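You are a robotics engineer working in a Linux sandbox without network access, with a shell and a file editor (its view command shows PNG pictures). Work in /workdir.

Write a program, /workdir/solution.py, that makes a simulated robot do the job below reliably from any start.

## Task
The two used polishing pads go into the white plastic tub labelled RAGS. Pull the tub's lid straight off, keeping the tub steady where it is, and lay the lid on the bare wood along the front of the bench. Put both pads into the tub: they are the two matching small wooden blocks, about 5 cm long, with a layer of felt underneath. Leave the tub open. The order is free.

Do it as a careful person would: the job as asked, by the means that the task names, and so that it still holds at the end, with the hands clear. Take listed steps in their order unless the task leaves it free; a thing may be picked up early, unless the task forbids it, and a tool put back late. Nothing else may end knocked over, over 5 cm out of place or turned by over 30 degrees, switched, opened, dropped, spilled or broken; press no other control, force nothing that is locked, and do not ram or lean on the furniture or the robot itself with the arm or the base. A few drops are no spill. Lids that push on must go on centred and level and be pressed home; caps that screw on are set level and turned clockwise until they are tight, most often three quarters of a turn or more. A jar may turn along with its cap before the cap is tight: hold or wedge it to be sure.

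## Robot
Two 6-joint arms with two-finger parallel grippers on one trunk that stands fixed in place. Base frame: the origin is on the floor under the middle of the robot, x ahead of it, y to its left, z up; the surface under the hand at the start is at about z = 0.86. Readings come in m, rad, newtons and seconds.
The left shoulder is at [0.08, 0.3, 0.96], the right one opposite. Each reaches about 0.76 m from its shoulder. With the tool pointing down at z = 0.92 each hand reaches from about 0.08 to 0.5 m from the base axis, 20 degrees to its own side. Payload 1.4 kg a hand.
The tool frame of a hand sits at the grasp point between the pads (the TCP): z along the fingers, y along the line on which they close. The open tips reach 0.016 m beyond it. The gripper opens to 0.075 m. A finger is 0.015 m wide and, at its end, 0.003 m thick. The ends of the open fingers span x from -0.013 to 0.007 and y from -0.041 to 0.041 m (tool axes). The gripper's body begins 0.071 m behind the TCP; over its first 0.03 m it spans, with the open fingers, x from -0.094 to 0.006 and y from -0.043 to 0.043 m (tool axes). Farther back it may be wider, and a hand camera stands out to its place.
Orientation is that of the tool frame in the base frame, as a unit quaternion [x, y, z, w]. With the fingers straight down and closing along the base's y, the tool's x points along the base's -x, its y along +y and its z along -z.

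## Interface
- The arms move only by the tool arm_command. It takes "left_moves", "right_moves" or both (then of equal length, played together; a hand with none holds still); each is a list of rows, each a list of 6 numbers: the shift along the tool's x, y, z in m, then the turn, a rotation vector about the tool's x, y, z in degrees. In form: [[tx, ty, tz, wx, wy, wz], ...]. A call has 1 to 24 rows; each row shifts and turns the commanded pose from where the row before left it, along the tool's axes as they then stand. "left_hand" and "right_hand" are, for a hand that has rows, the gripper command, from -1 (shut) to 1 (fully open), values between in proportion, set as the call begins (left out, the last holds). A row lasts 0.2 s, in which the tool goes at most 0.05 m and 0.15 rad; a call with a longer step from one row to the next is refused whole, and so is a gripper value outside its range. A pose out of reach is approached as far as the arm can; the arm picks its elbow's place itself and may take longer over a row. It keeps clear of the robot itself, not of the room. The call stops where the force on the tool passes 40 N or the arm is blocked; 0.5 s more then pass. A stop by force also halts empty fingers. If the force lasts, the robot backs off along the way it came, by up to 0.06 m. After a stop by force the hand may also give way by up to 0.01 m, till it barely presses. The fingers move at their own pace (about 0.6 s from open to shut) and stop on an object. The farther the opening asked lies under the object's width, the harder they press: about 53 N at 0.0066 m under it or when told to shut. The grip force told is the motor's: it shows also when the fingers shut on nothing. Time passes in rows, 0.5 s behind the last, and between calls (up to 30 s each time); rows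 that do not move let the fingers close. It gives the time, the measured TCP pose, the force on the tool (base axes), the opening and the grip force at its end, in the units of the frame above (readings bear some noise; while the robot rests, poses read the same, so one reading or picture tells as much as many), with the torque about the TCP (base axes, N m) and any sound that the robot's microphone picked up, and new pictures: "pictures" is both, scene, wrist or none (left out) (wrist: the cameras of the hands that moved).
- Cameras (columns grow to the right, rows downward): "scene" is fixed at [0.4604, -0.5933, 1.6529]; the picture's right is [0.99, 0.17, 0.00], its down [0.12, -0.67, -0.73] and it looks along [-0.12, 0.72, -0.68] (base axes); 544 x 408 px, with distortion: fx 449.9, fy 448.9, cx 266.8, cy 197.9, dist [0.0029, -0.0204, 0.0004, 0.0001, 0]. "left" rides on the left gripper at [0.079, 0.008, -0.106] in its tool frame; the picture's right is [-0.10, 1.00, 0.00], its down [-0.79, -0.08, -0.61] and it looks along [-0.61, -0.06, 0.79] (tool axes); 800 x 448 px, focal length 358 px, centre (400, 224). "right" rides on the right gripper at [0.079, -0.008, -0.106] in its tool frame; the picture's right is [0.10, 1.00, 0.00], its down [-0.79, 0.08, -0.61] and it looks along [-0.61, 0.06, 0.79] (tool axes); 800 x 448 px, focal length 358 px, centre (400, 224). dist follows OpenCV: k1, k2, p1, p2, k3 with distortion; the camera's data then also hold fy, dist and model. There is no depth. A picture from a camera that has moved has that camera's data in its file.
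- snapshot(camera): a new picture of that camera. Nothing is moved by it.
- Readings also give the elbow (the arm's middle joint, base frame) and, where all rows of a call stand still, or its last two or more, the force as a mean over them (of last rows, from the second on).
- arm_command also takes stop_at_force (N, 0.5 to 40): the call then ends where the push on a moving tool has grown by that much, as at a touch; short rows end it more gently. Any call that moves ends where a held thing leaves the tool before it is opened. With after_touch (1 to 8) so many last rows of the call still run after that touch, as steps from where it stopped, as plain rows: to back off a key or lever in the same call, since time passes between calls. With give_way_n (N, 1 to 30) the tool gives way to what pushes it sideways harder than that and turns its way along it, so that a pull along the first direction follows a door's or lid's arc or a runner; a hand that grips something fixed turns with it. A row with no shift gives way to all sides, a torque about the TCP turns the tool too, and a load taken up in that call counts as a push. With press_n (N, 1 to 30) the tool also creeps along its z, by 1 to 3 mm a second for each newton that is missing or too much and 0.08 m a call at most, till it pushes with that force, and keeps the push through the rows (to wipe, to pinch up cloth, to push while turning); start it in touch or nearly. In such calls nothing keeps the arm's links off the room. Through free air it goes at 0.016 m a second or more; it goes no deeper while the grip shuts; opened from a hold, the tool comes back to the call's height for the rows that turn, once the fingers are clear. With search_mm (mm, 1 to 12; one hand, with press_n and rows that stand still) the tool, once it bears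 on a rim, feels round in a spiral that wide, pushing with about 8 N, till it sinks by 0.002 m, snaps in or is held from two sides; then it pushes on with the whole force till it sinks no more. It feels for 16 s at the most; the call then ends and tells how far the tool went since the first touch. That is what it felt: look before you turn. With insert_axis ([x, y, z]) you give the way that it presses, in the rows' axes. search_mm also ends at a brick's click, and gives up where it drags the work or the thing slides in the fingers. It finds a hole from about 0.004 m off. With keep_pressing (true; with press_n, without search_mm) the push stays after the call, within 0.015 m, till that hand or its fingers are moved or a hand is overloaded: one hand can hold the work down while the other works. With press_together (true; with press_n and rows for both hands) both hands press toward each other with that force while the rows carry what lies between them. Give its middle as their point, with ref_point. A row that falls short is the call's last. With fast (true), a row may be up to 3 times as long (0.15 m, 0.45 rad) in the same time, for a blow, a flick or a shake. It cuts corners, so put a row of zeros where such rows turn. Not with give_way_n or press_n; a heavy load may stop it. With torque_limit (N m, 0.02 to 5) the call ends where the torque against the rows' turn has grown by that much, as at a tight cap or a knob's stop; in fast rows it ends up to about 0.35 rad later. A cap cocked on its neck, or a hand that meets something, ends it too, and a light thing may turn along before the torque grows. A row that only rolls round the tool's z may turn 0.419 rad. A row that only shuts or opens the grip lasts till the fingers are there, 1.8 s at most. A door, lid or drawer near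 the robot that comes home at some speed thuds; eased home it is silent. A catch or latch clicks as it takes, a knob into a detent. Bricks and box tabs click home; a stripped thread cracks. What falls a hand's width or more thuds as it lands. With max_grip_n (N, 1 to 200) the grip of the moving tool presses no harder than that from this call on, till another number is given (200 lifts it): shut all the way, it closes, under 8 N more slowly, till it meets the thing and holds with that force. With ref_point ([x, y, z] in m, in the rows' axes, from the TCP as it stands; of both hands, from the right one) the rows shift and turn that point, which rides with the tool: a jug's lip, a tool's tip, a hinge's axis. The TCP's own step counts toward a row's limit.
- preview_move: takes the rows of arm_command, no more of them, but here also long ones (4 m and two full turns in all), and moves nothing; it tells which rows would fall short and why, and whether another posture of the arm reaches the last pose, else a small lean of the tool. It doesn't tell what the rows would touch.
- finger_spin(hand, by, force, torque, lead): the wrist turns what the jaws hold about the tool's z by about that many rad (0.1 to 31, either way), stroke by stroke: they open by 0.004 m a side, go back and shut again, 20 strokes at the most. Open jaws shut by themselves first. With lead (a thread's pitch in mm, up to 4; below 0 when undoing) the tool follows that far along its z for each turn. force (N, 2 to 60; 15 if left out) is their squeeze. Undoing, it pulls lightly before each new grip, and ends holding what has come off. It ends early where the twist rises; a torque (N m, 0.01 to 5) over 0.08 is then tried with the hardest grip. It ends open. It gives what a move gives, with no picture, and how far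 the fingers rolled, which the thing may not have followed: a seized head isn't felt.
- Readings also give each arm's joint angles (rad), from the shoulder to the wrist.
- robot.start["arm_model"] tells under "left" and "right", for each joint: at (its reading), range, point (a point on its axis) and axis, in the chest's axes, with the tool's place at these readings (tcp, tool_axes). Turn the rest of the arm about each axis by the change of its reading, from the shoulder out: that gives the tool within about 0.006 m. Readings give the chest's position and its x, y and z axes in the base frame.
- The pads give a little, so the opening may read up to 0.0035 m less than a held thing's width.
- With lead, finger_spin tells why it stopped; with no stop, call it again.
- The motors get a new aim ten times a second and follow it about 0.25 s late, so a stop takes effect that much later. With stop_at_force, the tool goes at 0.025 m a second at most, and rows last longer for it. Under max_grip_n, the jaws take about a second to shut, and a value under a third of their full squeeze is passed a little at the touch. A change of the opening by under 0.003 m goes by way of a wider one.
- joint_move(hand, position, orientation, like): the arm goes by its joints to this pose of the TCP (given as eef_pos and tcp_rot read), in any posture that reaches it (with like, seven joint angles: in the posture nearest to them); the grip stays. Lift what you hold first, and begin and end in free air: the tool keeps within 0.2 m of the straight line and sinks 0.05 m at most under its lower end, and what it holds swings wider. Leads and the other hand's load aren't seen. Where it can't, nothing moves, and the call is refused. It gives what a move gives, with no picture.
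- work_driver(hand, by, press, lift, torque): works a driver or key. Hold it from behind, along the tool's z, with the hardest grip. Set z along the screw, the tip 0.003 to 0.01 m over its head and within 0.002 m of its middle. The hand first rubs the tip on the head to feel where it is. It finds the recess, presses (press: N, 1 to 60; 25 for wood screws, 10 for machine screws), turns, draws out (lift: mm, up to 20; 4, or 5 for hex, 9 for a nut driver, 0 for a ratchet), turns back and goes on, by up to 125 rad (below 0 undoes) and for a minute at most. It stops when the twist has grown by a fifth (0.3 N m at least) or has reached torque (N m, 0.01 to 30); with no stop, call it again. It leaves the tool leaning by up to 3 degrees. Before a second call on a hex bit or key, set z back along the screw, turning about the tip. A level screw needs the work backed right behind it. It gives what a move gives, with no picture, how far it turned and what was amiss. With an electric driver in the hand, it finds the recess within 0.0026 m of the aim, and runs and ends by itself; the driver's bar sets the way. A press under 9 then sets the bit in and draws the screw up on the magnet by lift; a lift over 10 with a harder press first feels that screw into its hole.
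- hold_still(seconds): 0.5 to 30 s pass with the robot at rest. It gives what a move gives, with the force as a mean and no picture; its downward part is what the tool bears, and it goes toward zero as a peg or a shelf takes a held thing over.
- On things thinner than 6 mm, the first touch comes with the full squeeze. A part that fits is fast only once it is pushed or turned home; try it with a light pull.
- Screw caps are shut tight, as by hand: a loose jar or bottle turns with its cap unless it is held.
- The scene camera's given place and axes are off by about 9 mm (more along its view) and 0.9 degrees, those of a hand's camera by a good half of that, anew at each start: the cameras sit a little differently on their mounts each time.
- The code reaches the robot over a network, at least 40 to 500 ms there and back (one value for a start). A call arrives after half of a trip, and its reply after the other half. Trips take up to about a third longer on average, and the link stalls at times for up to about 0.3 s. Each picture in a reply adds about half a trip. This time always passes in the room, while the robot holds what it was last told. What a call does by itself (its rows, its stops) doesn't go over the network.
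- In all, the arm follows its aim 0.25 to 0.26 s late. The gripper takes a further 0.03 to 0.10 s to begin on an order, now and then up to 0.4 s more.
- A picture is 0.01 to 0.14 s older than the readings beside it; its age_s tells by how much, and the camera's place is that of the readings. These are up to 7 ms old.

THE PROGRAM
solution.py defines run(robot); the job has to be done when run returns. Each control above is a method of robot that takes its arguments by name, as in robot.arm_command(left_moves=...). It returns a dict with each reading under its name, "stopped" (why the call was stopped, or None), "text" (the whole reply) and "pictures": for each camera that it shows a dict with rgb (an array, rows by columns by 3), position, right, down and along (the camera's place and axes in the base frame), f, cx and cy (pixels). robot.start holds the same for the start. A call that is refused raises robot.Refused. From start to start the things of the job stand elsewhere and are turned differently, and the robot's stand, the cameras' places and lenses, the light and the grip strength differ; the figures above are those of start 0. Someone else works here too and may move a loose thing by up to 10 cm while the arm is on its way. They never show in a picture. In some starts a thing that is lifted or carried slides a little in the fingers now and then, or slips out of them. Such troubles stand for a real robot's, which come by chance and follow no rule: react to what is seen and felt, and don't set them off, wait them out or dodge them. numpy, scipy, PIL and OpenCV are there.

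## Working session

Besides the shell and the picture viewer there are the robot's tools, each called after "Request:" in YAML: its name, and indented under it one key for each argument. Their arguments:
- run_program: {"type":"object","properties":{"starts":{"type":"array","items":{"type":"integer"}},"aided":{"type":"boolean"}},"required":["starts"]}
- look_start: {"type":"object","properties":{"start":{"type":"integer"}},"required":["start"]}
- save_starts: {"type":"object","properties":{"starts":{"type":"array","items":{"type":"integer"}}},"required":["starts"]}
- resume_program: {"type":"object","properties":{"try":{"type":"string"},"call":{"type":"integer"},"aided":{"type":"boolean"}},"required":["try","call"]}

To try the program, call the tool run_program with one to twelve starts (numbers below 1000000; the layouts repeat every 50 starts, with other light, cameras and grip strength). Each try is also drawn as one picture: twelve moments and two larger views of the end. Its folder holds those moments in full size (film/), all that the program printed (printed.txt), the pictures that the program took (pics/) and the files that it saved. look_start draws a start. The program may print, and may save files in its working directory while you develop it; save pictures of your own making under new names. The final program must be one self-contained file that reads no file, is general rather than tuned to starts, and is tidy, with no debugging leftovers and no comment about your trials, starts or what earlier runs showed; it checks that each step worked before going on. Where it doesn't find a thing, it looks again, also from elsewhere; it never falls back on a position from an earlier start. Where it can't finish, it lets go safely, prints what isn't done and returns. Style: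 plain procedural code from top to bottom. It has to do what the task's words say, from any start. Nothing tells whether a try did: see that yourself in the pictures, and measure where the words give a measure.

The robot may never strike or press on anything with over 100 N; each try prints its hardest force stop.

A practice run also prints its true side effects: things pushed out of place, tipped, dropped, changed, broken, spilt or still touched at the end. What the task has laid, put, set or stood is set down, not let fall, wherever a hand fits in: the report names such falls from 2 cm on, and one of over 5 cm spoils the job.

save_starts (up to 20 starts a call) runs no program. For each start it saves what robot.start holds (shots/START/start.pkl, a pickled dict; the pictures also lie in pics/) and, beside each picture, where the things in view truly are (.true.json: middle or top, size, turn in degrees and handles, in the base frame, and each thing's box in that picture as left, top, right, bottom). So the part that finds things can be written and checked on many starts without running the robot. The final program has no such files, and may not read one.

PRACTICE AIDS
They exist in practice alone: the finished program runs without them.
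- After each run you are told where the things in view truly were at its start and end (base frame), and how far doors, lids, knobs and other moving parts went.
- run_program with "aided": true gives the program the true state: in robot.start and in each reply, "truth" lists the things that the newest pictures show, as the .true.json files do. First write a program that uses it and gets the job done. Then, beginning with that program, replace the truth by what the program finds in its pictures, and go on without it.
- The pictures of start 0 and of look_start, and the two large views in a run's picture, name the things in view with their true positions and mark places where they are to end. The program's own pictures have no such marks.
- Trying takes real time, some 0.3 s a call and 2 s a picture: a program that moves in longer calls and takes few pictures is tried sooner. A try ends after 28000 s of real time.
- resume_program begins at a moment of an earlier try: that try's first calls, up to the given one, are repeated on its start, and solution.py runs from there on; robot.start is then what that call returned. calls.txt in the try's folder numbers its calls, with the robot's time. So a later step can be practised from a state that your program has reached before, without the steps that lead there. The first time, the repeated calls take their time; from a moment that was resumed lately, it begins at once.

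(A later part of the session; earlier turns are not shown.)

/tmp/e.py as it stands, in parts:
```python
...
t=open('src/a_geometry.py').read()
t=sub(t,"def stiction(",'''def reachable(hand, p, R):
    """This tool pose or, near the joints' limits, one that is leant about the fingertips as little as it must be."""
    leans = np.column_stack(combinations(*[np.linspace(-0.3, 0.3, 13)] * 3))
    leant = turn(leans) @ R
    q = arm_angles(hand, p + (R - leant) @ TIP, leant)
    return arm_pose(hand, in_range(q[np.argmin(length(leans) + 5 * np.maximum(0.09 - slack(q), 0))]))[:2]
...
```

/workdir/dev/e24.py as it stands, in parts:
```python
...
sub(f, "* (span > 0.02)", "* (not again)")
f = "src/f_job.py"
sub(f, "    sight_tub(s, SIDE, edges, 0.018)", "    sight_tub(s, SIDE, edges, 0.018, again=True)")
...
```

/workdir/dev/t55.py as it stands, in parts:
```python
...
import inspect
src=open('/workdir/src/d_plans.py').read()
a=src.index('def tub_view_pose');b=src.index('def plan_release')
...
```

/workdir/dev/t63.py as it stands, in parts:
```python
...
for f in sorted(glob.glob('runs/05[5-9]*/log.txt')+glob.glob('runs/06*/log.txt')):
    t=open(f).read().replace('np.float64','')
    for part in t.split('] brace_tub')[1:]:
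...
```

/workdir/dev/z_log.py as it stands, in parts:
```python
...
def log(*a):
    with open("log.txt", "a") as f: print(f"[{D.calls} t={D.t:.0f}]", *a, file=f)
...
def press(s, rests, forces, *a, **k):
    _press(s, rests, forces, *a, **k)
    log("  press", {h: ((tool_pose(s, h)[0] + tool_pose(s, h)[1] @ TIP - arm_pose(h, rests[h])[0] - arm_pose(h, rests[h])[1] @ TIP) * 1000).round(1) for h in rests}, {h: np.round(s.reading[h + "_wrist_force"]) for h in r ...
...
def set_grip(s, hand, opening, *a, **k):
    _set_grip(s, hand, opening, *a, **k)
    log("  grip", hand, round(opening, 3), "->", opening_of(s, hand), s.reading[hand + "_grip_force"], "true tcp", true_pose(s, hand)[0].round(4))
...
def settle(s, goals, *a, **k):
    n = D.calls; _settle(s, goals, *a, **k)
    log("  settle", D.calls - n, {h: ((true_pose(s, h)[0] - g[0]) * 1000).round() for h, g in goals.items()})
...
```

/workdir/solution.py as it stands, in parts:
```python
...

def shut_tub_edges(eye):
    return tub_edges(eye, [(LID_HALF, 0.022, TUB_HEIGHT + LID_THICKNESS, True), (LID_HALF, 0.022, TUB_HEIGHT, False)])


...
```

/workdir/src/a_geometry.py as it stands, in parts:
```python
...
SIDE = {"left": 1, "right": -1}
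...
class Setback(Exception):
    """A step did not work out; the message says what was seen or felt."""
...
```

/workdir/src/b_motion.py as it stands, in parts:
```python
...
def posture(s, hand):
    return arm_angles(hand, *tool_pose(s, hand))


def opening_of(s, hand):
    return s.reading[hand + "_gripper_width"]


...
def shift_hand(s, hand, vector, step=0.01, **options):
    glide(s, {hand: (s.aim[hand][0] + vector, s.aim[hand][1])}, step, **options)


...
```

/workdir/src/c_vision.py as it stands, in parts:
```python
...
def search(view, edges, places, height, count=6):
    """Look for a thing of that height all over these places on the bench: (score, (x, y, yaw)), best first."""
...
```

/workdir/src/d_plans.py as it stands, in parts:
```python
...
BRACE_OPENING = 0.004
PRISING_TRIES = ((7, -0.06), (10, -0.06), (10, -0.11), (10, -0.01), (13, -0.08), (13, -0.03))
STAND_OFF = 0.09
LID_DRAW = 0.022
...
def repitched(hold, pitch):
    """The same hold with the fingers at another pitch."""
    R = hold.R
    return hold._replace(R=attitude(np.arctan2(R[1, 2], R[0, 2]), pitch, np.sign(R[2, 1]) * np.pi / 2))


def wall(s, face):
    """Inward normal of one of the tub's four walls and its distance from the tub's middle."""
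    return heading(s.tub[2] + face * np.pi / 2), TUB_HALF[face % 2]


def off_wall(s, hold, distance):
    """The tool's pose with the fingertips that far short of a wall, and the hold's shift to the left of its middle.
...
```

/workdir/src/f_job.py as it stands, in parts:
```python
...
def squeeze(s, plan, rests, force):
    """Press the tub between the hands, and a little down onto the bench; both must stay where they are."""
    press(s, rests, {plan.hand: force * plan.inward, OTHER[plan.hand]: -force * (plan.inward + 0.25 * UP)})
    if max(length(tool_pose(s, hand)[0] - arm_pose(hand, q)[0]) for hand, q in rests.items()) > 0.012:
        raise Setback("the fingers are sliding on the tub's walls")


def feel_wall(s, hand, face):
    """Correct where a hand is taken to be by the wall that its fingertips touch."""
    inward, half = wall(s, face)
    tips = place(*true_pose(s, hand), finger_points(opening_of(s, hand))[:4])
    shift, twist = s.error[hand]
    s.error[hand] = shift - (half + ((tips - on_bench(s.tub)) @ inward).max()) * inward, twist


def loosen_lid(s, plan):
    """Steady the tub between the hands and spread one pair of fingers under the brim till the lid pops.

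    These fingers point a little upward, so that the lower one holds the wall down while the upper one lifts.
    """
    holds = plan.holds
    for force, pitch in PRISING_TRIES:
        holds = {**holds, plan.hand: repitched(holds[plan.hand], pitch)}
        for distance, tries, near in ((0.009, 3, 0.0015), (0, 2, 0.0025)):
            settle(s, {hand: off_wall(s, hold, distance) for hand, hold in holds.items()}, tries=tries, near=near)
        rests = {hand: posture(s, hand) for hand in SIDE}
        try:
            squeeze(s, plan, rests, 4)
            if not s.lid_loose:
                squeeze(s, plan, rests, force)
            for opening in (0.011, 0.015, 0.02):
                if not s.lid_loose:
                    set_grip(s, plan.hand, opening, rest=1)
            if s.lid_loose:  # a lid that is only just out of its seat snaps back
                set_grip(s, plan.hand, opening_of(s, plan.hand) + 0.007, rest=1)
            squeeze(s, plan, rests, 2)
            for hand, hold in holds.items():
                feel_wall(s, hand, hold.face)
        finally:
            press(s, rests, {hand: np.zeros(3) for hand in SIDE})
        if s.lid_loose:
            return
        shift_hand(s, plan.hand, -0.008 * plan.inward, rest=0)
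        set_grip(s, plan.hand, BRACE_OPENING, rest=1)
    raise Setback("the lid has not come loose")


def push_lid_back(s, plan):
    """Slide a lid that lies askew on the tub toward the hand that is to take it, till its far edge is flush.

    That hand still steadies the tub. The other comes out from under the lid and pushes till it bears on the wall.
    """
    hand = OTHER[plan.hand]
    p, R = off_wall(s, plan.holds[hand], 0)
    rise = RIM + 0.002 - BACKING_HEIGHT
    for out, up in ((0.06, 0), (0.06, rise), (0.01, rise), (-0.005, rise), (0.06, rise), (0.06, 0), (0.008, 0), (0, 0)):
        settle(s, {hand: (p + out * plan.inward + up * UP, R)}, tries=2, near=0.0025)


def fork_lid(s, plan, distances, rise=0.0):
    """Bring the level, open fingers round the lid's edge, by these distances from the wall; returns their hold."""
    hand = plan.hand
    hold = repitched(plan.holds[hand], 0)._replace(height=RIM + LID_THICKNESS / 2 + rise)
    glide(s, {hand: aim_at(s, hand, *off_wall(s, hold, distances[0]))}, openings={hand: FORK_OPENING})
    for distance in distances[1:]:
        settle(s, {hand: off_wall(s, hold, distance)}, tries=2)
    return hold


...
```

```bash
cd /workdir && cp -r src dev/src_v2 && grep -n "def tub_came_along" -A22 src/e_looks.py && python3 - <<'E'
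import re
p='src/d_plans.py'; t=open(p).read()
old="PRISING_TRIES = ((7, -0.06), (10, -0.06), (10, -0.11), (10, -0.01), (13, -0.08), (13, -0.03))\n"
new="PRISING_TRIES = ((7, -0.06, 0), (10, -0.06, 0.005), (10, -0.06, 0), (10, -0.11, 0.005), (13, -0.01, 0.005))\nSPREADS = (0.011, 0.015, 0.02, 0.026)\n"
assert old in t; open(p,'w').write(t.replace(old,new))
p='src/f_job.py'; t=open(p).read()
a=t.index("def loosen_lid"); b=t.index("def push_lid_back"); c=t.index("def fork_lid")
push='''def push_lid_back(s, plan):
    """Slide the lid on the tub toward the hand that is to take it, till its far edge is flush.

    That hand still steadies the tub. The other comes out from under the lid and pushes till it bears on the wall.
    """
'''+t[b:c].split('    """\n',1)[1]
loosen='''def loosen_lid(s, plan):
    """Steady the tub between the hands and spread one pair of fingers under the brim till the lid pops.

    These fingers point a little upward, so that the lower one holds the wall down while the upper one lifts.
    Fingers that come too high push the lid flush with their wall, so it is pushed back before each further try.
    """
    holds = plan.holds
    for retry, (force, pitch, lower) in enumerate(PRISING_TRIES):
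        s.error[plan.hand][0][2] = plan.height_errors[plan.hand] + lower
        holds = {**holds, plan.hand: repitched(holds[plan.hand], pitch)}
        for distance, tries, near in ((0.009, 3, 0.0015), (0, 2, 0.0025)):
            settle(s, {hand: off_wall(s, hold, distance) for hand, hold in holds.items()}, tries=tries, near=near)
        if retry:
            push_lid_back(s, plan)
        rests = {hand: posture(s, hand) for hand in SIDE}
        try:
            squeeze(s, plan, rests, 4)
            if not s.lid_loose:
                squeeze(s, plan, rests, force)
            for opening in SPREADS:
                if not s.lid_loose:
                    set_grip(s, plan.hand, opening, rest=1)
            if s.lid_loose:  # a lid that is only just out of its seat snaps back
                set_grip(s, plan.hand, opening_of(s, plan.hand) + 0.007, rest=1)
            squeeze(s, plan, rests, 2)
            for hand, hold in holds.items():
                feel_wall(s, hand, hold.face)
        finally:
            press(s, rests, {hand: np.zeros(3) for hand in SIDE})
        if s.lid_loose:
            plan.height_errors[plan.hand] += lower
            return
        shift_hand(s, plan.hand, -0.008 * plan.inward, rest=0)
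        set_grip(s, plan.hand, BRACE_OPENING, rest=1)
    raise Setback("the lid has not come loose")


'''
open(p,'w').write(t[:a]+push+loosen+t[c:])
E
cat > dev/z_high.py <<'E'
# fault injection: the prising hand's height is misjudged in the first bracing; stops once the lid is laid
HEIGHT_FAULT = -0.008
_brace_tub = brace_tub
def brace_tub(s, plan):
    _brace_tub(s, plan)
    if len(s.spent) == 1:
        plan.height_errors[plan.hand] += HEIGHT_FAULT; s.error[plan.hand][0][2] += HEIGHT_FAULT; log("  INJECTED", HEIGHT_FAULT)
_work_on = work_on
def work_on(s):
    return False if s.lid_off else _work_on(s)
E
diff dev/src_v2/f_job.py src/f_job.py | head -70; dev/build.sh dev/z_log.py dev/z_high.py
```

```text
103:def tub_came_along(s, hand):
104-    """Whether the camera of the hand that has lifted the lid shows the tub still right under it."""
105-    view = take_view(s, hand, on_bench(s.tub, TUB_HEIGHT))
106-    score, (p, _) = sight(s, hand, view, open_tub_edges, nearby(s.tub, 0.018), 0.028)
107-    return score > TUB_SCORE and p[2] < TUB_HEIGHT + 0.012
108-
109-
110-def sight_pad(s, hand, pad, span):
111-    """Find a pad with a hand's camera within span of where it is expected; returns its (x, y, yaw)."""
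112-    view = take_view(s, hand, on_bench(pad))
113-    guesses = [pad]
114-    if span:
115-        around = np.arange(-span, span, 0.003)
116-        guesses = find_pads(s, view, bench_grid(pad[0] + around, pad[1] + around), PAD_SCORE)[:1]
117-    if guesses:
118-        score, relative = sight(s, hand, view, pad_edges, guesses, 0.012, np.linspace(-0.03, 0.03, 7))
119-        if score > PAD_SCORE:
120-            pad = seen_place(s, hand, relative)
121-            note_error(s, hand, pad, relative)
122-            return pad
123-    raise Setback(f"the {hand} camera does not show the pad where it was expected")
124-
125-
62a63,74
> def push_lid_back(s, plan):
>     """Slide the lid on the tub toward the hand that is to take it, till its far edge is flush.
> 
>     That hand still steadies the tub. The other comes out from under the lid and pushes till it bears on the wall.
>     """
>     hand = OTHER[plan.hand]
>     p, R = off_wall(s, plan.holds[hand], 0)
>     rise = RIM + 0.002 - BACKING_HEIGHT
>     for out, up in ((0.06, 0), (0.06, rise), (0.01, rise), (-0.005, rise), (0.06, rise), (0.06, 0), (0.008, 0), (0, 0)):
>         settle(s, {hand: (p + out * plan.inward + up * UP, R)}, tries=2, near=0.0025)
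> 
> 
66a79
>     Fingers that come too high push the lid flush with their wall, so it is pushed back before each further try.
69c82,83
<     for force, pitch in PRISING_TRIES:
---
>     for retry, (force, pitch, lower) in enumerate(PRISING_TRIES):
>         s.error[plan.hand][0][2] = plan.height_errors[plan.hand] + lower
72a87,88
>         if retry:
>             push_lid_back(s, plan)
78c94
<             for opening in (0.011, 0.015, 0.02):
---
>             for opening in SPREADS:
88a105
>             plan.height_errors[plan.hand] += lower
93,104d109
< 
< 
< def push_lid_back(s, plan):
<     """Slide a lid that lies askew on the tub toward the hand that is to take it, till its far edge is flush.
< 
<     That hand still steadies the tub. The other comes out from under the lid and pushes till it bears on the wall.
<     """
<     hand = OTHER[plan.hand]
<     p, R = off_wall(s, plan.holds[hand], 0)
<     rise = RIM + 0.002 - BACKING_HEIGHT
<     for out, up in ((0.06, 0), (0.06, rise), (0.01, rise), (-0.005, rise), (0.06, rise), (0.06, 0), (0.008, 0), (0, 0)):
<         settle(s, {hand: (p + out * plan.inward + up * UP, R)}, tries=2, near=0.0025)
1718 solution.py
```

Request:
run_program:
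  starts: [144,0,3,24,9,21]
  aided: true

```text
start 144: the program ran to its end; ended at 461 s after 280 calls; force stops 0; side effects: none; picture: runs/085_start144/film.png
truly, at the start (base frame, m): white tub middle [0.535, 0.038, 0.935], turned -137.0 degrees; bench front strip top [0.505, -0.7, 0.86], turned -90.0 degrees; felt oil pad middle [0.497, -0.323, 0.874], turned -109.0 degrees; felt wax pad middle [0.408, -0.097, 0.874], turned -25.0 degrees; guitar bridge middle [0.695, -0.265, 0.869], turned -10.0 degrees; pickup screw middle [0.688, -0.165, 0.869], turned -77.0 degrees; white tub lid middle [0.535, 0.038, 1.014], turned -137.0 degrees; steel screw dish middle [0.695, -0.165, 0.872], turned -90.0 degrees; pickup screw middle [0.699, -0.168, 0.869], turned -109.0 degrees; oil dish middle [0.695, 0.13, 0.874], turned -90.0 degrees; green buffing compound bar middle [0.753, -0.318, 0.871], turned -84.0 degrees; old toothbrush middle [0.765, -0.17, 0.871], turned -88.0 degrees
truly, at the end (base frame, m): white tub middle [0.553, 0.031, 0.935], turned -142.0 degrees; bench front strip top [0.505, -0.7, 0.86], turned -90.0 degrees; felt oil pad middle [0.497, -0.323, 0.874], turned -109.0 degrees; felt wax pad middle [0.408, -0.097, 0.874], turned -25.0 degrees; white tub lid middle [0.52, 0.251, 0.863], turned -146.0 degrees
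truly, parts that move: first new fret slides from 0 (shut) to 2 (open) mm: 0 at the start, 0 to 0 on the way, 0 at the end; second new fret slides from 0 (shut) to 2 (open) mm: 0 at the start, 0 to 0 on the way, 0 at the end; third new fret slides from 0 (shut) to 2 (open) mm: 0 at the start, 0 to 0 on the way, 0 at the end; pickup selector switch turns from -22 (shut) to 22 (open) degrees: -0 at the start, -0 to -0 on the way, -0 at the end; A tuning key turns from 0 (shut) to 360 (open) degrees: -0 at the start, -0 to -0 on the way, -0 at the end; D tuning key turns from 0 (shut) to 360 (open) degrees: -0 at the start, -0 to -0 on the way, -0 at the end; low E tuning key turns from 0 (shut) to 360 (open) degrees: -0 at the start, -0 to -0 on the way, -0 at the end
Setback: the fingers are sliding on the tub's walls.
Setback: the fingers are sliding on the tub's walls.
Not done for certain: the lid is off, but it has not been seen lying wholly on the bare wood.
Not done: only 0 of the two pads are known to be in the tub.

start 0: the program ran to its end; ended at 889 s after 545 calls; force stops 0; side effects: none; picture: runs/085_start0/film.png
truly, at the start (base frame, m): white tub middle [0.524, 0.17, 0.935], turned -88.0 degrees; felt oil pad middle [0.523, -0.16, 0.874], turned 135.0 degrees; felt wax pad middle [0.426, -0.061, 0.874], turned 110.0 degrees; white tub lid middle [0.524, 0.17, 1.014], turned -88.0 degrees; oil dish middle [0.695, 0.23, 0.874], turned -90.0 degrees; sanding block middle [0.715, 0.32, 0.878], turned -2.0 degrees; guitar bridge middle [0.695, -0.165, 0.869], turned -10.0 degrees; green buffing compound bar middle [0.753, -0.218, 0.871], turned -84.0 degrees; bone nut blank middle [0.735, 0.145, 0.866], turned -82.0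 degrees; steel screw dish middle [0.695, -0.065, 0.872], turned -90.0 degrees; practice fingerboard middle [0.745, 0.515, 0.875], turned -90.0 degrees; D tuning key middle [0.799, 0.215, 0.905], turned to -0.0 degrees (shut 0.0, open 360.0); A tuning key middle [0.799, 0.18, 0.914], turned to -0.0 degrees (shut 0.0, open 360.0); fret hammer middle [0.775, 0.425, 0.87], turned 0.0 degrees; low E tuning key middle [0.799, 0.145, 0.922], turned to -0.0 degrees (shut 0.0, open 360.0); old toothbrush middle [0.765, -0.07, 0.871], turned -88.0 degrees
truly, at the end (base frame, m): white tub middle [0.519, 0.19, 0.935], turned -85.0 degrees; bench front strip top [0.505, -0.6, 0.86], turned -90.0 degrees; felt oil pad middle [0.523, -0.16, 0.874], turned 135.0 degrees; felt wax pad middle [0.426, -0.061, 0.874], turned 110.0 degrees; white tub lid middle [0.518, 0.194, 1.013], turned -86.0 degrees
truly, parts that move: D tuning key turns from 0 (shut) to 360 (open) degrees: -0 at the start, -0 to -0 on the way, -0 at the end; A tuning key turns from 0 (shut) to 360 (open) degrees: -0 at the start, -0 to -0 on the way, -0 at the end; low E tuning key turns from 0 (shut) to 360 (open) degrees: -0 at the start, -0 to -0 on the way, -0 at the end; high E tuning key turns from 0 (shut) to 360 (open) degrees: 0 at the start, 0 to 0 on the way, 0 at the end; first new fret slides from 0 (shut) to 2 (open) mm: 0 at the start, 0 to 0 on the way, 0 at the end; third new fret slides from 0 (shut) to 2 (open) mm: 0 at the start, 0 to 0 on the way, 0 at the end; B tuning key turns from 0 (shut) to 360 (open) degrees: 0 at the start, 0 to 0 on the way, 0 at the end; G tuning key turns from 0 (shut) to 360 (open) degrees: 0 at the start, 0 to 0 on the way, 0 at the end
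Setback: the lid has not come loose.
Setback: the lid has not come loose.
Setback: the lid has not come loose.
Setback: the lid has not come loose.
Not done: the lid has not been taken off and laid down.
Not done: only 0 of the two pads are known to be in the tub.

start 3: the program ran to its end; ended at 202 s after 91 calls; force stops 0; side effects: none; picture: runs/085_start3/film.png
truly, at the start (base frame, m): white tub middle [0.549, 0.024, 0.935], turned -73.0 degrees; felt oil pad middle [0.604, -0.259, 0.874], turned -95.0 degrees; felt wax pad middle [0.521, -0.281, 0.874], turned 28.0 degrees; guitar bridge middle [0.695, -0.215, 0.869], turned -10.0 degrees; first new fret middle [0.667, 0.465, 0.894], slid to 0.0 (shut 0.0, open 0.002); sanding block middle [0.715, 0.27, 0.878], turned -2.0 degrees; oil dish middle [0.695, 0.18, 0.874], turned -90.0 degrees; white tub lid middle [0.549, 0.024, 1.014], turned -73.0 degrees; second new fret middle [0.701, 0.465, 0.894], slid to 0.0 (shut 0.0, open 0.002); steel screw dish middle [0.695, -0.115, 0.872], turned -90.0 degrees; green buffing compound bar middle [0.753, -0.268, 0.871], turned -84.0 degrees; third new fret middle [0.733, 0.465, 0.894], slid to 0.0 (shut 0.0, open 0.002); practice fingerboard middle [0.745, 0.465, 0.875], turned -90.0 degrees; bone nut blank middle [0.735, 0.095, 0.866], turned -82.0 degrees; fret hammer middle [0.775, 0.375, 0.87], turned 0.0 degrees; old toothbrush middle [0.765, -0.12, 0.871], turned -88.0 degrees
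truly, at the end (base frame, m): white tub middle [0.553, 0.022, 0.935], turned -73.0 degrees; bench front strip top [0.505, -0.65, 0.86], turned -90.0 degrees; felt oil pad middle [0.604, -0.259, 0.874], turned -95.0 degrees; felt wax pad middle [0.521, -0.281, 0.874], turned 28.0 degrees; white tub lid middle [0.501, 0.215, 0.863], turned -79.0 degrees; first new fret middle [0.667, 0.465, 0.894], slid to 0.0 (shut 0.0, open 0.002)
truly, parts that move: first new fret slides from 0 (shut) to 2 (open) mm: 0 at the start, 0 to 0 on the way, 0 at the end; second new fret slides from 0 (shut) to 2 (open) mm: 0 at the start, 0 to 0 on the way, 0 at the end; third new fret slides from 0 (shut) to 2 (open) mm: 0 at the start, 0 to 0 on the way, 0 at the end; D tuning key turns from 0 (shut) to 360 (open) degrees: -0 at the start, -0 to -0 on the way, -0 at the end; A tuning key turns from 0 (shut) to 360 (open) degrees: -0 at the start, -0 to -0 on the way, -0 at the end; low E tuning key turns from 0 (shut) to 360 (open) degrees: -0 at the start, -0 to -0 on the way, -0 at the end; pickup selector switch turns from -22 (shut) to 22 (open) degrees: -0 at the start, -0 to -0 on the way, -0 at the end; high E tuning key turns from 0 (shut) to 360 (open) degrees: 0 at the start, 0 to 0 on the way, 0 at the end
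Setback: stopped in row 4 (left hand): the held thing left the tool; the commanded pose is now the measured one.
Not done for certain: the lid is off, but it has not been seen lying wholly on the bare wood.
Not done: only 0 of the two pads are known to be in the tub.

start 24: the program ran to its end; ended at 374 s after 180 calls; force stops 0; side effects: none; picture: runs/085_start24/film.png
truly, at the start (base frame, m): white tub middle [0.525, 0.17, 0.935], turned -139.0 degrees; bench front strip top [0.505, -0.6, 0.86], turned -90.0 degrees; felt oil pad middle [0.58, -0.203, 0.874], turned 86.0 degrees; felt wax pad middle [0.469, -0.132, 0.874], turned 104.0 degrees; white tub lid middle [0.525, 0.17, 1.014], turned -139.0 degrees; guitar bridge middle [0.695, -0.165, 0.869], turned -10.0 degrees; green buffing compound bar middle [0.753, -0.218, 0.871], turned -84.0 degrees; pickup screw middle [0.688, -0.065, 0.869], turned -77.0 degrees; pickup screw middle [0.699, -0.068, 0.869], turned -109.0 degrees; steel screw dish middle [0.695, -0.065, 0.872], turned -90.0 degrees; practice fingerboard middle [0.745, 0.515, 0.875], turned -90.0 degrees; old toothbrush middle [0.765, -0.07, 0.871], turned -88.0 degrees
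truly, at the end (base frame, m): white tub middle [0.528, 0.176, 0.935], turned -136.0 degrees; bench front strip top [0.505, -0.6, 0.86], turned -90.0 degrees; felt oil pad middle [0.58, -0.203, 0.874], turned 86.0 degrees; felt wax pad middle [0.469, -0.132, 0.874], turned 104.0 degrees; white tub lid middle [0.54, 0.171, 1.014], turned -131.0 degrees
truly, parts that move: A tuning key turns from 0 (shut) to 360 (open) degrees: -0 at the start, -0 to -0 on the way, -0 at the end; D tuning key turns from 0 (shut) to 360 (open) degrees: -0 at the start, -0 to -0 on the way, -0 at the end; first new fret slides from 0 (shut) to 2 (open) mm: 0 at the start, 0 to 0 on the way, 0 at the end; low E tuning key turns from 0 (shut) to 360 (open) degrees: -0 at the start, -0 to -0 on the way, -0 at the end; second new fret slides from 0 (shut) to 2 (open) mm: 0 at the start, 0 to 0 on the way, 0 at the end; third new fret slides from 0 (shut) to 2 (open) mm: 0 at the start, 0 to 0 on the way, 0 at the end
Setback: the right hand did not get hold of the lid.
Setback: stopped in row 2 (right hand): the held thing left the tool; the commanded pose is now the measured one.
Setback: the right camera does not show the tub where it was expected.
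Setback: the right camera does not show the tub where it was expected.
Setback: the right camera does not show the tub where it was expected.
Setback: the right camera does not show the tub where it was expected.
Not done: the lid has not been taken off and laid down.
Not done: only 0 of the two pads are known to be in the tub.

start 9: the program ran to its end; ended at 151 s after 89 calls; force stops 0; side effects: none; picture: runs/085_start9/film.png
truly, at the start (base frame, m): white tub middle [0.539, 0.089, 0.935], turned 58.0 degrees; felt oil pad middle [0.578, -0.123, 0.874], turned -178.0 degrees; felt wax pad middle [0.42, -0.066, 0.874], turned -54.0 degrees; white tub lid middle [0.539, 0.089, 1.014], turned 58.0 degrees; first new fret middle [0.667, 0.415, 0.894], slid to 0.0 (shut 0.0, open 0.002); guitar bridge middle [0.695, -0.265, 0.869], turned -10.0 degrees; second new fret middle [0.701, 0.415, 0.894], slid to 0.0 (shut 0.0, open 0.002); steel screw dish middle [0.695, -0.165, 0.872], turned -90.0 degrees; sanding block middle [0.715, 0.22, 0.878], turned -2.0 degrees; oil dish middle [0.695, 0.13, 0.874], turned -90.0 degrees; green buffing compound bar middle [0.753, -0.318, 0.871], turned -84.0 degrees; third new fret middle [0.733, 0.415, 0.894], slid to 0.0 (shut 0.0, open 0.002); practice fingerboard middle [0.745, 0.415, 0.875], turned -90.0 degrees; old toothbrush middle [0.765, -0.17, 0.871], turned -88.0 degrees; fret hammer middle [0.775, 0.325, 0.87], turned 0.0 degrees; bone nut blank middle [0.735, 0.045, 0.866], turned -82.0 degrees
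truly, at the end (base frame, m): white tub middle [0.542, 0.093, 0.935], turned 58.0 degrees; bench front strip top [0.505, -0.7, 0.86], turned -90.0 degrees; felt oil pad middle [0.578, -0.123, 0.874], turned -178.0 degrees; felt wax pad middle [0.42, -0.066, 0.874], turned -54.0 degrees; white tub lid middle [0.52, 0.321, 0.863], turned 37.0 degrees
truly, parts that move: first new fret slides from 0 (shut) to 2 (open) mm: 0 at the start, 0 to 0 on the way, 0 at the end; second new fret slides from 0 (shut) to 2 (open) mm: 0 at the start, 0 to 0 on the way, 0 at the end; third new fret slides from 0 (shut) to 2 (open) mm: 0 at the start, 0 to 0 on the way, 0 at the end; low E tuning key turns from 0 (shut) to 360 (open) degrees: -0 at the start, -0 to -0 on the way, -0 at the end; A tuning key turns from 0 (shut) to 360 (open) degrees: -0 at the start, -0 to -0 on the way, -0 at the end; D tuning key turns from 0 (shut) to 360 (open) degrees: -0 at the start, -0 to -0 on the way, -0 at the end
Not done for certain: the lid is off, but it has not been seen lying wholly on the bare wood.
Not done: only 0 of the two pads are known to be in the tub.

start 21: the program ran to its end; ended at 966 s after 570 calls; force stops 0; side effects: rag tub was pushed out of place; picture: runs/085_start21/film.png
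truly, at the start (base frame, m): white tub middle [0.487, -0.035, 0.935], turned -140.0 degrees; felt oil pad middle [0.472, -0.2, 0.874], turned -175.0 degrees; felt wax pad middle [0.537, -0.166, 0.874], turned 92.0 degrees; guitar bridge middle [0.645, -0.265, 0.869], turned -10.0 degrees; steel screw dish middle [0.645, -0.165, 0.872], turned -90.0 degrees; white tub lid middle [0.487, -0.035, 1.014], turned -140.0 degrees
truly, at the end (base frame, m): white tub middle [0.491, -0.098, 0.935], turned -116.0 degrees; bench front strip top [0.455, -0.7, 0.86], turned -90.0 degrees; felt oil pad middle [0.472, -0.2, 0.874], turned -175.0 degrees; felt wax pad middle [0.54, -0.171, 0.874], turned 94.0 degrees; white tub lid middle [0.471, 0.122, 0.863], turned -2.0 degrees
truly, parts that move: first new fret slides from 0 (shut) to 2 (open) mm: 0 at the start, 0 to 0 on the way, 0 at the end; second new fret slides from 0 (shut) to 2 (open) mm: 0 at the start, 0 to 0 on the way, 0 at the end; pickup selector switch turns from -22 (shut) to 22 (open) degrees: -0 at the start, -0 to -0 on the way, -0 at the end; low E tuning key turns from 0 (shut) to 360 (open) degrees: -0 at the start, -0 to -0 on the way, -0 at the end; A tuning key turns from 0 (shut) to 360 (open) degrees: -0 at the start, -0 to -0 on the way, -0 at the end; D tuning key turns from 0 (shut) to 360 (open) degrees: -0 at the start, -0 to -0 on the way, -0 at the end; high E tuning key turns from 0 (shut) to 360 (open) degrees: 0 at the start, 0 to 0 on the way, 0 at the end
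Setback: the lid has not come loose.
Setback: the fingers are sliding on the tub's walls.
Setback: the fingers are sliding on the tub's walls.
Setback: the fingers are sliding on the tub's walls.
Not done for certain: the lid is off, but it has not been seen lying wholly on the bare wood.
Not done: only 0 of the two pads are known to be in the tub.
```

```bash
cd /workdir && cp dev/final_v2.py solution.py; for k in 0 21 144; do echo "=== $k"; grep "plan \|after \|SETBACK\|INJ\|  ! \|grip .* 0.026 \|sight" runs/085_start$k/log.txt | sed 's/np.float64//g; s/array//g; s/'"'"'//g; s/oil pad.*w \[/w [/; s/shut_tub_edges//' | cut -c1-175 | sed -n 1,30p; done
```

```text
=== 0
[8 t=13]   v03 sight right  score 0.60 h 0.241 at [0.521 0.17  1.658] vs truth [-3.  0.] 3deg dz 22.3 tilt 2.1 (1.9s)
[8 t=13]   plan 0.19 right {right: (94, skew, 0, pitch, -0.06, roll, -1, shift, 0.0, half, 0.064), left: (-86, skew, 36, pitch, 0.1, roll, -1, shift, -0.0, half, 0.064)}
[12 t=27]   v04 sight left  score 0.55 h 0.136 at [0.523 0.166 1.612] vs truth [-1. -4.] 0deg dz 0.7 tilt 0.8 (2.9s)
[13 t=27]   v05 sight right  score 0.64 h 0.134 at [0.543 0.172 1.597] vs truth [19.  2.] -1deg dz 9.4 tilt 2.2 (2.9s)
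[15 t=36]   v06 sight left  score 0.56 h 0.131 at [0.524 0.167 1.586] vs truth [ 0. -3.] -1deg dz 0.7 tilt 1.4 (0.6s)
[16 t=36]   v07 sight right  score 0.60 h 0.138 at [0.54  0.177 1.603] vs truth [16.  7.] -0deg dz 9.5 tilt 2.0 (0.7s)
[17 t=36]   after brace_tub ite tub:[0.524, 0.17, 0.935]y-88t0 tub lid:[0.524, 0.17, 1.014]y-88t0 w [0.0038, 0.0032]
[17 t=36]   INJECTED -0.008
[26 t=53]   grip right 0.026 -> 0.0259 0.0 true tcp [0.535 0.09  1.006]
[44 t=81]   after push_lid_back ite tub:[0.527, 0.173, 0.935]y-85t0 tub lid:[0.526, 0.176, 1.013]y-85t0 w [0.0038, 0.0038]
[50 t=90]   grip right 0.026 -> 0.0262 0.1 true tcp [0.531 0.091 1.008]
[70 t=121]   after push_lid_back ite tub:[0.525, 0.173, 0.935]y-85t0 tub lid:[0.524, 0.177, 1.013]y-85t0 w [0.0038, 0.0045]
[76 t=130]   grip right 0.026 -> 0.0259 0.2 true tcp [0.532 0.09  1.008]
[95 t=159]   after push_lid_back ite tub:[0.525, 0.174, 0.935]y-83t0 tub lid:[0.524, 0.178, 1.013]y-84t0 w [0.0038, 0.0042]
[101 t=168]   grip right 0.026 -> 0.0253 0.0 true tcp [0.53  0.09  1.008]
[120 t=196]   after push_lid_back ite tub:[0.523, 0.175, 0.935]y-83t0 tub lid:[0.522, 0.179, 1.013]y-84t0 w [0.0038, 0.0032]
[126 t=205]   grip right 0.026 -> 0.0256 0.2 true tcp [0.531 0.092 1.01 ]
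[130 t=211]   SETBACK in loosen_lid the lid has not come loose
[131 t=211]   after loosen_lid ite tub:[0.522, 0.177, 0.935]y-86t0 tub lid:[0.521, 0.181, 1.013]y-87t0 w [0.0038, 0.0038]
[139 t=229]   v09 sight right  score 0.54 h 0.226 at [0.521 0.178 1.676] vs truth [-1.  1.] 2deg dz 13.8 tilt 3.3 (1.7s)
[139 t=229]   plan 0.89 right {right: (95, skew, 0, pitch, -0.06, roll, -1, shift, 0.0, half, 0.064), left: (-85, skew, 36, pitch, 0.1, roll, -1, shift, -0.0, half, 0.064)}
[143 t=242]   v10 sight left  score 0.52 h 0.132 at [0.52  0.173 1.627] vs truth [-2. -4.] -1deg dz 0.6 tilt 0.5 (2.7s)
[144 t=242]   v11 sight right  score 0.59 h 0.136 at [0.539 0.182 1.619] vs truth [17.  5.] -1deg dz 8.4 tilt 2.0 (2.7s)
[147 t=252]   v12 sight left  score 0.50 h 0.131 at [0.524 0.176 1.613] vs truth [ 2. -1.] -2deg dz -0.0 tilt 2.0 (0.6s)
[148 t=252]   v13 sight right  score 0.60 h 0.139 at [0.537 0.184 1.628] vs truth [15.  7.] -1deg dz 8.8 tilt 1.9 (0.7s)
[149 t=252]   after brace_tub ite tub:[0.522, 0.177, 0.935]y-86t0 tub lid:[0.521, 0.18, 1.013]y-87t0 w [0.0038, 0.0038]
[159 t=269]   grip right 0.026 -> 0.0262 0.1 true tcp [0.532 0.099 1.008]
[177 t=298]   after push_lid_back ite tub:[0.525, 0.178, 0.935]y-85t0 tub lid:[0.524, 0.181, 1.014]y-86t0 w [0.0038, 0.0048]
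[183 t=307]   grip right 0.026 -> 0.0259 0.1 true tcp [0.532 0.098 1.006]
[202 t=336]   after push_lid_back ite tub:[0.527, 0.178, 0.935]y-86t0 tub lid:[0.526, 0.182, 1.014]y-87t0 w [0.0038, 0.0045]
=== 21
[7 t=13]   v03 sight right  score 0.50 h 0.214 at [ 0.484 -0.034  0.704] vs truth [-3.  1.] 0deg dz -6.0 tilt 0.9 (2.0s)
[7 t=13]   plan 2.00 left {left: (-51, skew, -5, pitch, -0.06, roll, -1, shift, 0.014, half, 0.047), right: (129, skew, -45, pitch, 0.3, roll, 1, shift, -0.014, half, 0.047)}
[10 t=25]   v04 sight left  score 0.49 h 0.133 at [ 0.486 -0.037  0.686] vs truth [-1. -2.] -1deg dz -6.7 tilt 0.5 (3.1s)
[11 t=25]   v05 sight right  score 0.55 h 0.146 at [ 0.489 -0.026  0.705] vs truth [2. 9.] 0deg dz 2.6 tilt 0.4 (2.9s)
[14 t=36]   v06 sight left  score 0.50 h 0.133 at [ 0.493 -0.041  0.707] vs truth [ 6. -6.] 0deg dz -11.1 tilt 1.1 (0.7s)
[15 t=36]   v07 sight right  score 0.61 h 0.132 at [ 0.487 -0.032  0.711] vs truth [0. 3.] 1deg dz -0.1 tilt 0.5 (0.7s)
[16 t=36]   after brace_tub ite tub:[0.487, -0.035, 0.935]y-140t0 tub lid:[0.487, -0.035, 1.014]y-140t0 w [0.0034, 0.0038]
[16 t=36]   INJECTED -0.008
[27 t=55]   grip left 0.026 -> 0.0258 0.0 true tcp [0.46  0.029 1.007]
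[51 t=92]   after push_lid_back ite tub:[0.498, -0.038, 0.935]y-139t0 tub lid:[0.5, -0.04, 1.014]y-140t0 w [0.0042, 0.0038]
[57 t=100]   grip left 0.026 -> 0.0258 0.1 true tcp [0.462 0.028 1.007]
[79 t=134]   after push_lid_back ite tub:[0.499, -0.038, 0.935]y-143t0 tub lid:[0.501, -0.04, 1.014]y-143t0 w [0.0042, 0.0038]
[82 t=140]   grip left 0.011 -> 0.011 0.1 true tcp [0.46  0.026 1.002]
[83 t=141]   grip left 0.015 -> 0.0148 0.0 true tcp [0.46  0.026 1.003]
[85 t=143]   grip left 0.026 -> 0.0255 0.1 true tcp [0.46  0.027 1.007]
[102 t=172]   after push_lid_back ite tub:[0.501, -0.038, 0.935]y-143t0 tub lid:[0.503, -0.04, 1.014]y-144t0 w [0.0034, 0.0038]
[108 t=180]   grip left 0.026 -> 0.0258 0.0 true tcp [0.459 0.028 1.007]
[128 t=211]   after push_lid_back ite tub:[0.504, -0.036, 0.935]y-146t0 tub lid:[0.506, -0.039, 1.014]y-147t0 w [0.0042, 0.0038]
[132 t=218]   grip left 0.015 -> 0.0144 0.0 true tcp [0.46  0.026 1.   ]
[134 t=220]   grip left 0.026 -> 0.0262 0.1 true tcp [0.461 0.026 1.002]
[138 t=226]   SETBACK in loosen_lid the lid has not come loose
[139 t=226]   after loosen_lid ite tub:[0.505, -0.036, 0.935]y-144t0 tub lid:[0.507, -0.038, 1.014]y-145t0 w [0.0049, 0.0038]
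[147 t=244]   v09 sight right  score 0.45 h 0.216 at [ 0.501 -0.04   0.646] vs truth [-4. -4.] 1deg dz -2.7 tilt 0.9 (1.6s)
[147 t=244]   plan 1.77 left {left: (-55, skew, -5, pitch, -0.06, roll, -1, shift, 0.014, half, 0.047), right: (125, skew, -40, pitch, 0.3, roll, 1, shift, -0.014, half, 0.047
[150 t=257]   v10 sight left  score 0.48 h 0.141 at [ 0.503 -0.039  0.637] vs truth [-2. -3.] 1deg dz -12.8 tilt 0.8 (2.7s)
[151 t=257]   v11 sight right  score 0.55 h 0.141 at [ 0.508 -0.026  0.628] vs truth [ 3. 10.] 0deg dz 2.0 tilt 0.3 (2.8s)
[154 t=266]   v12 sight left  score 0.53 h 0.138 at [ 0.504 -0.039  0.634] vs truth [-1. -3.] 0deg dz -12.5 tilt 0.1 (0.6s)
[155 t=266]   v13 sight right  score 0.56 h 0.140 at [ 0.515 -0.022  0.623] vs truth [10. 14.] -0deg dz 7.3 tilt 0.5 (0.6s)
[156 t=266]   after brace_tub ite tub:[0.505, -0.036, 0.935]y-144t0 tub lid:[0.507, -0.038, 1.014]y-145t0 w [0.0049, 0.0038]
[165 t=284]   grip left 0.02 -> 0.0198 0.0 true tcp [0.478 0.026 1.004]
=== 144
[7 t=12]   v03 sight right  score 0.58 h 0.202 at [0.536 0.047 0.782] vs truth [1. 9.] 2deg dz -16.8 tilt 1.6 (1.6s)
[7 t=12]   plan 1.62 left {left: (-46, skew, -5, pitch, -0.06, roll, -1, shift, 0.014, half, 0.047), right: (134, skew, -47, pitch, 0.2, roll, 1, shift, -0.014, half, 0.047)}
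[10 t=24]   v04 sight left  score 0.49 h 0.146 at [0.544 0.033 0.735] vs truth [ 9. -5.] -1deg dz 5.9 tilt 2.7 (2.9s)
[11 t=24]   v05 sight right  score 0.55 h 0.157 at [0.536 0.051 0.755] vs truth [ 1. 13.] 0deg dz 4.9 tilt 3.2 (2.7s)
[14 t=34]   v06 sight left  score 0.46 h 0.138 at [0.547 0.035 0.732] vs truth [12. -3.] -1deg dz 5.3 tilt 3.5 (0.6s)
[15 t=34]   v07 sight right  score 0.65 h 0.127 at [0.533 0.048 0.752] vs truth [-2. 10.] 0deg dz 0.3 tilt 3.0 (0.7s)
[16 t=34]   after brace_tub ite tub:[0.535, 0.038, 0.935]y-137t0 tub lid:[0.535, 0.038, 1.014]y-137t0 w [0.0032, 0.0032]
[16 t=34]   INJECTED -0.008
[27 t=51]   grip left 0.026 -> 0.0258 0.0 true tcp [0.511 0.1   1.005]
[50 t=85]   after push_lid_back ite tub:[0.539, 0.039, 0.935]y-137t0 tub lid:[0.54, 0.037, 1.014]y-139t0 w [0.0038, 0.0032]
[56 t=93]   grip left 0.026 -> 0.026 0.0 true tcp [0.511 0.098 1.01 ]
[81 t=130]   after push_lid_back ite tub:[0.546, 0.039, 0.935]y-132t0 tub lid:[0.548, 0.038, 1.014]y-134t0 w [0.0046, 0.0032]
[87 t=138]   grip left 0.026 -> 0.0258 0.1 true tcp [0.513 0.098 1.011]
[89 t=142]   SETBACK in loosen_lid the fingers are sliding on the tubs walls
[90 t=142]   after loosen_lid ite tub:[0.544, 0.038, 0.935]y-141t0 tub lid:[0.546, 0.036, 1.014]y-142t0 w [0.026, 0.0032]
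[97 t=158]   v09 sight right  score 0.57 h 0.225 at [0.548 0.044 0.678] vs truth [4. 6.] -0deg dz 6.2 tilt 2.5 (1.7s)
[99 t=164]   v10 sight right  score 0.51 h 0.227 at [0.546 0.043 0.684] vs truth [2. 5.] 0deg dz 10.8 tilt 2.4 (1.6s)
[99 t=164]   plan 1.55 left {left: (-51, skew, 0, pitch, -0.06, roll, -1, shift, 0.014, half, 0.047), right: (129, skew, -48, pitch, 0.1, roll, 1, shift, -0.014, half, 0.047)}
[102 t=175]   v11 sight left  score 0.50 h 0.147 at [0.554 0.033 0.664] vs truth [10. -5.] -1deg dz 5.5 tilt 2.9 (2.9s)
[103 t=175]   v12 sight right  score 0.66 h 0.125 at [0.543 0.049 0.682] vs truth [-1. 11.] 0deg dz 0.6 tilt 3.2 (3.0s)
[106 t=185]   v13 sight left  score 0.48 h 0.140 at [0.555 0.033 0.673] vs truth [11. -5.] -0deg dz 5.8 tilt 2.9 (0.7s)
[107 t=185]   v14 sight right  score 0.66 h 0.129 at [0.545 0.045 0.671] vs truth [1. 7.] -1deg dz -1.5 tilt 3.4 (0.7s)
[108 t=185]   after brace_tub ite tub:[0.544, 0.038, 0.935]y-141t0 tub lid:[0.546, 0.036, 1.014]y-142t0 w [0.0042, 0.0032]
[116 t=199]   grip left 0.026 -> 0.0258 0.2 true tcp [0.524 0.099 1.005]
[135 t=227]   after push_lid_back ite tub:[0.55, 0.036, 0.935]y-140t0 tub lid:[0.552, 0.034, 1.014]y-141t0 w [0.0038, 0.0032]
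[141 t=236]   grip left 0.026 -> 0.0262 0.1 true tcp [0.524 0.101 1.008]
[162 t=266]   after push_lid_back ite tub:[0.551, 0.036, 0.935]y-140t0 tub lid:[0.552, 0.034, 1.014]y-141t0 w [0.0046, 0.0032]
[168 t=274]   grip left 0.026 -> 0.026 0.1 true tcp [0.522 0.099 1.008]
[188 t=304]   after push_lid_back ite tub:[0.553, 0.034, 0.935]y-140t0 tub lid:[0.554, 0.032, 1.014]y-141t0 w [0.0044, 0.0032]
[194 t=312]   grip left 0.026 -> 0.0258 0.1 true tcp [0.523 0.098 1.006]
```

```bash
cd /workdir && cat > dev/pops.py <<'E'
import glob,re,os,sys,numpy as np
pat=sys.argv[1] if len(sys.argv)>1 else 'runs/0[4-7]*_start*'
rows=[]
for d in sorted(glob.glob(pat)):
    f=d+'/log.txt'
    if not os.path.exists(f): continue
    L=open(f).read().splitlines(); prev=None; n=0
    for i,l in enumerate(L):
        m=re.search(r'grip \w+ ([\d.]+) -> ([\d.]+) \S+ true tcp \[(.*)\]',l)
        if m:
            z=float(m.group(3).split()[2]); top=(z+float(m.group(2))/2+0.004-1.01)*1000
            if m.group(1)=='0.011': n+=1; prev=None
            if 'pop' in L[i-1] and '!' in L[i-1]:
                rows.append((d[5:],n,float(m.group(1)),round(top,1),None if prev is None else round(prev,1))); break
            prev=top
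print(len(rows))
for w in sorted({r[2] for r in rows}):
    t=sorted(r[3] for r in rows if r[2]==w); p=sorted(r[4] for r in rows if r[2]==w and r[4] is not None)
    print(w,len(t),'top at pop',t); print('     before',p)
print([r for r in rows if r[1]>1])
E
python3 dev/pops.py; for r in 045_start1 056_start24 056_start8 057_start51 077_start172; do echo == $r; grep -A22 -m1 "loosen_lid" runs/$r/log.txt | grep "press\|grip\|!" | sed 's/np.float64//g; s/array//g; s/'"'"'//g; s/} {.*//' | cut -c1-100 | head -7; done
```

```text
96
0.011 44 top at pop [-1.4, -0.8, -0.5, -0.5, -0.5, -0.4, 0.3, 0.4, 0.5, 0.5, 0.5, 0.5, 0.5, 0.5, 0.6, 1.3, 1.3, 1.3, 1.4, 1.4, 1.4, 1.4, 1.4, 1.5, 1.5, 1.6, 1.6, 1.6, 1.6, 1.6, 1.6, 1.6, 1.6, 2.2, 2.2, 2.4, 2.4, 2.4, 2.6, 3.2, 3.4, 3.4, 3.6, 3.6]
     before []
0.015 42 top at pop [-1.6, -0.5, 0.3, 1.2, 1.2, 1.2, 1.3, 1.3, 1.3, 1.3, 1.3, 1.3, 1.3, 1.4, 1.5, 1.5, 1.5, 1.5, 1.5, 1.5, 1.5, 1.5, 1.6, 1.6, 1.6, 1.7, 2.2, 2.2, 2.3, 2.4, 2.4, 2.4, 2.5, 2.5, 2.5, 2.5, 2.5, 3.2, 3.2, 3.4, 3.5, 3.6]
     before [-3.4, -2.7, -2.6, -1.6, -1.5, -1.5, -1.5, -1.4, -1.4, -1.4, -1.3, -0.7, -0.7, -0.7, -0.7, -0.7, -0.7, -0.6, -0.6, -0.6, -0.4, -0.4, -0.4, -0.4, -0.4, 0.2, 0.3, 0.3, 0.4, 0.4, 0.4, 0.5, 0.5, 0.5, 0.6, 0.6, 0.6, 0.6, 1.1, 1.3, 1.3, 1.4]
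0.02 10 top at pop [2.9, 3.0, 3.2, 3.8, 3.8, 4.0, 4.0, 4.0, 4.2, 4.8]
     before [-0.5, 0.5, 1.0, 1.0, 1.1, 1.4, 1.5, 2.2, 2.4, 2.4]
[('045_start1', 2, 0.011, 1.6, None), ('056_start24', 2, 0.015, 0.3, -2.6), ('056_start8', 2, 0.011, 2.2, None), ('057_start51', 2, 0.015, 2.2, -0.6), ('077_start172', 2, 0.015, 3.6, 1.1), ('079_start94', 17, 0.011, 0.5, None)]
== 045_start1
[21 t=45]   press {left: ([-0.4, -0.7,  0.1]), right: ([-1.1,  1.3,  0. ])
[22 t=47]   press {left: ([-0.8, -1.4,  0.1]), right: ([-2.2,  2.3, -0.5])
[23 t=48]   grip left 0.011 -> 0.0105 0.1 true tcp [0.495 0.145 0.999]
[24 t=49]   grip left 0.015 -> 0.0143 0.1 true tcp [0.495 0.145 1.   ]
[25 t=51]   grip left 0.02 -> 0.02 0.1 true tcp [0.495 0.145 0.999]
[26 t=53]   press {left: ([ 0.1, -0. ,  1.2]), right: ([-0.5,  0.1, -0.9])
[27 t=55]   press {left: ([0.1, 1. , 0.7]), right: ([ 0. , -1.3, -0.7])
== 056_start24
[22 t=43]   press {left: ([-0.7,  0.5, -1.5]), right: ([ 1.5, -1.5,  1. ])
[23 t=44]   press {left: ([-1.4, -0.2, -3.3]), right: ([ 2.5, -2.1,  0.8])
[24 t=45]   grip right 0.011 -> 0.0114 0.1 true tcp [0.466 0.114 1.005]
[25 t=46]   grip right 0.015 -> 0.0154 0.3 true tcp [0.466 0.114 1.005]
[26 t=47]   grip right 0.02 -> 0.0205 0.1 true tcp [0.466 0.114 1.004]
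[27 t=49]   press {left: ([-1.2, -0.1, -5.1]), right: ([ 0.8, -0.3, -0.8])
[28 t=51]   press {left: ([-0.5,  0.9, -3.9]), right: ([ 0.1,  0.1, -0.6])
== 056_start8
[21 t=42]   press {left: ([-0. , -0.6,  0.4]), right: ([-3.3,  1.6, -6.3])
[22 t=43]   press {left: ([-0.7, -1.6,  0.4]), right: ([-4.7,  2.9, -8.9])
[23 t=44]   grip left 0.011 -> 0.0112 0.1 true tcp [0.514 0.192 1.002]
[24 t=45]   grip left 0.015 -> 0.0146 0.0 true tcp [0.514 0.192 1.001]
[25 t=46]   grip left 0.02 -> 0.0192 0.0 true tcp [0.513 0.192 1.001]
[26 t=48]   press {left: ([-1.4, -1.3,  2.2]), right: ([-1.8,  1.9, -8.5])
[27 t=50]   press {left: ([-1.1, -0.3,  1.9]), right: ([ 0.5, -0.3, -5.4])
== 057_start51
[20 t=41]   press {left: ([-0.2, -0.5,  0.4]), right: ([-1.5,  1.2, -0.6])
[21 t=43]   press {left: ([-0.3, -1.4,  0.5]), right: ([-2.3,  2.6, -0.9])
[22 t=44]   grip left 0.011 -> 0.0106 0.0 true tcp [0.497 0.145 0.999]
[23 t=45]   grip left 0.015 -> 0.0143 0.1 true tcp [0.497 0.145 1.   ]
[24 t=46]   grip left 0.02 -> 0.02 0.1 true tcp [0.497 0.146 0.998]
[25 t=48]   press {left: ([-0.7,  0.1,  0.2]), right: ([-1.2,  0.7, -1.6])
[26 t=50]   press {left: ([ 0.1,  1.4, -0.1]), right: ([ 0.1, -0.6, -1.5])
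== 077_start172
[22 t=51]   press {left: ([-1.1, -0.8, -3. ]), right: ([0.3, 0.4, 0.9])
[23 t=53]   press {left: ([-1.7, -1.9, -4.4]), right: ([-0.2,  1.1,  1.1])
[24 t=54]   grip right 0.011 -> 0.0106 0.1 true tcp [0.505 0.216 1.003]
[25 t=56]   grip right 0.015 -> 0.0139 0.1 true tcp [0.506 0.216 1.003]
[26 t=57]   grip right 0.02 -> 0.0198 0.0 true tcp [0.506 0.216 1.003]
[27 t=60]   press {left: ([-1. ,  0.6, -4.1]), right: ([0.5, 0.5, 1.3])
[28 t=62]   press {left: ([-0.8,  1.8, -2.2]), right: ([ 1.6, -0.6,  0.9])
```

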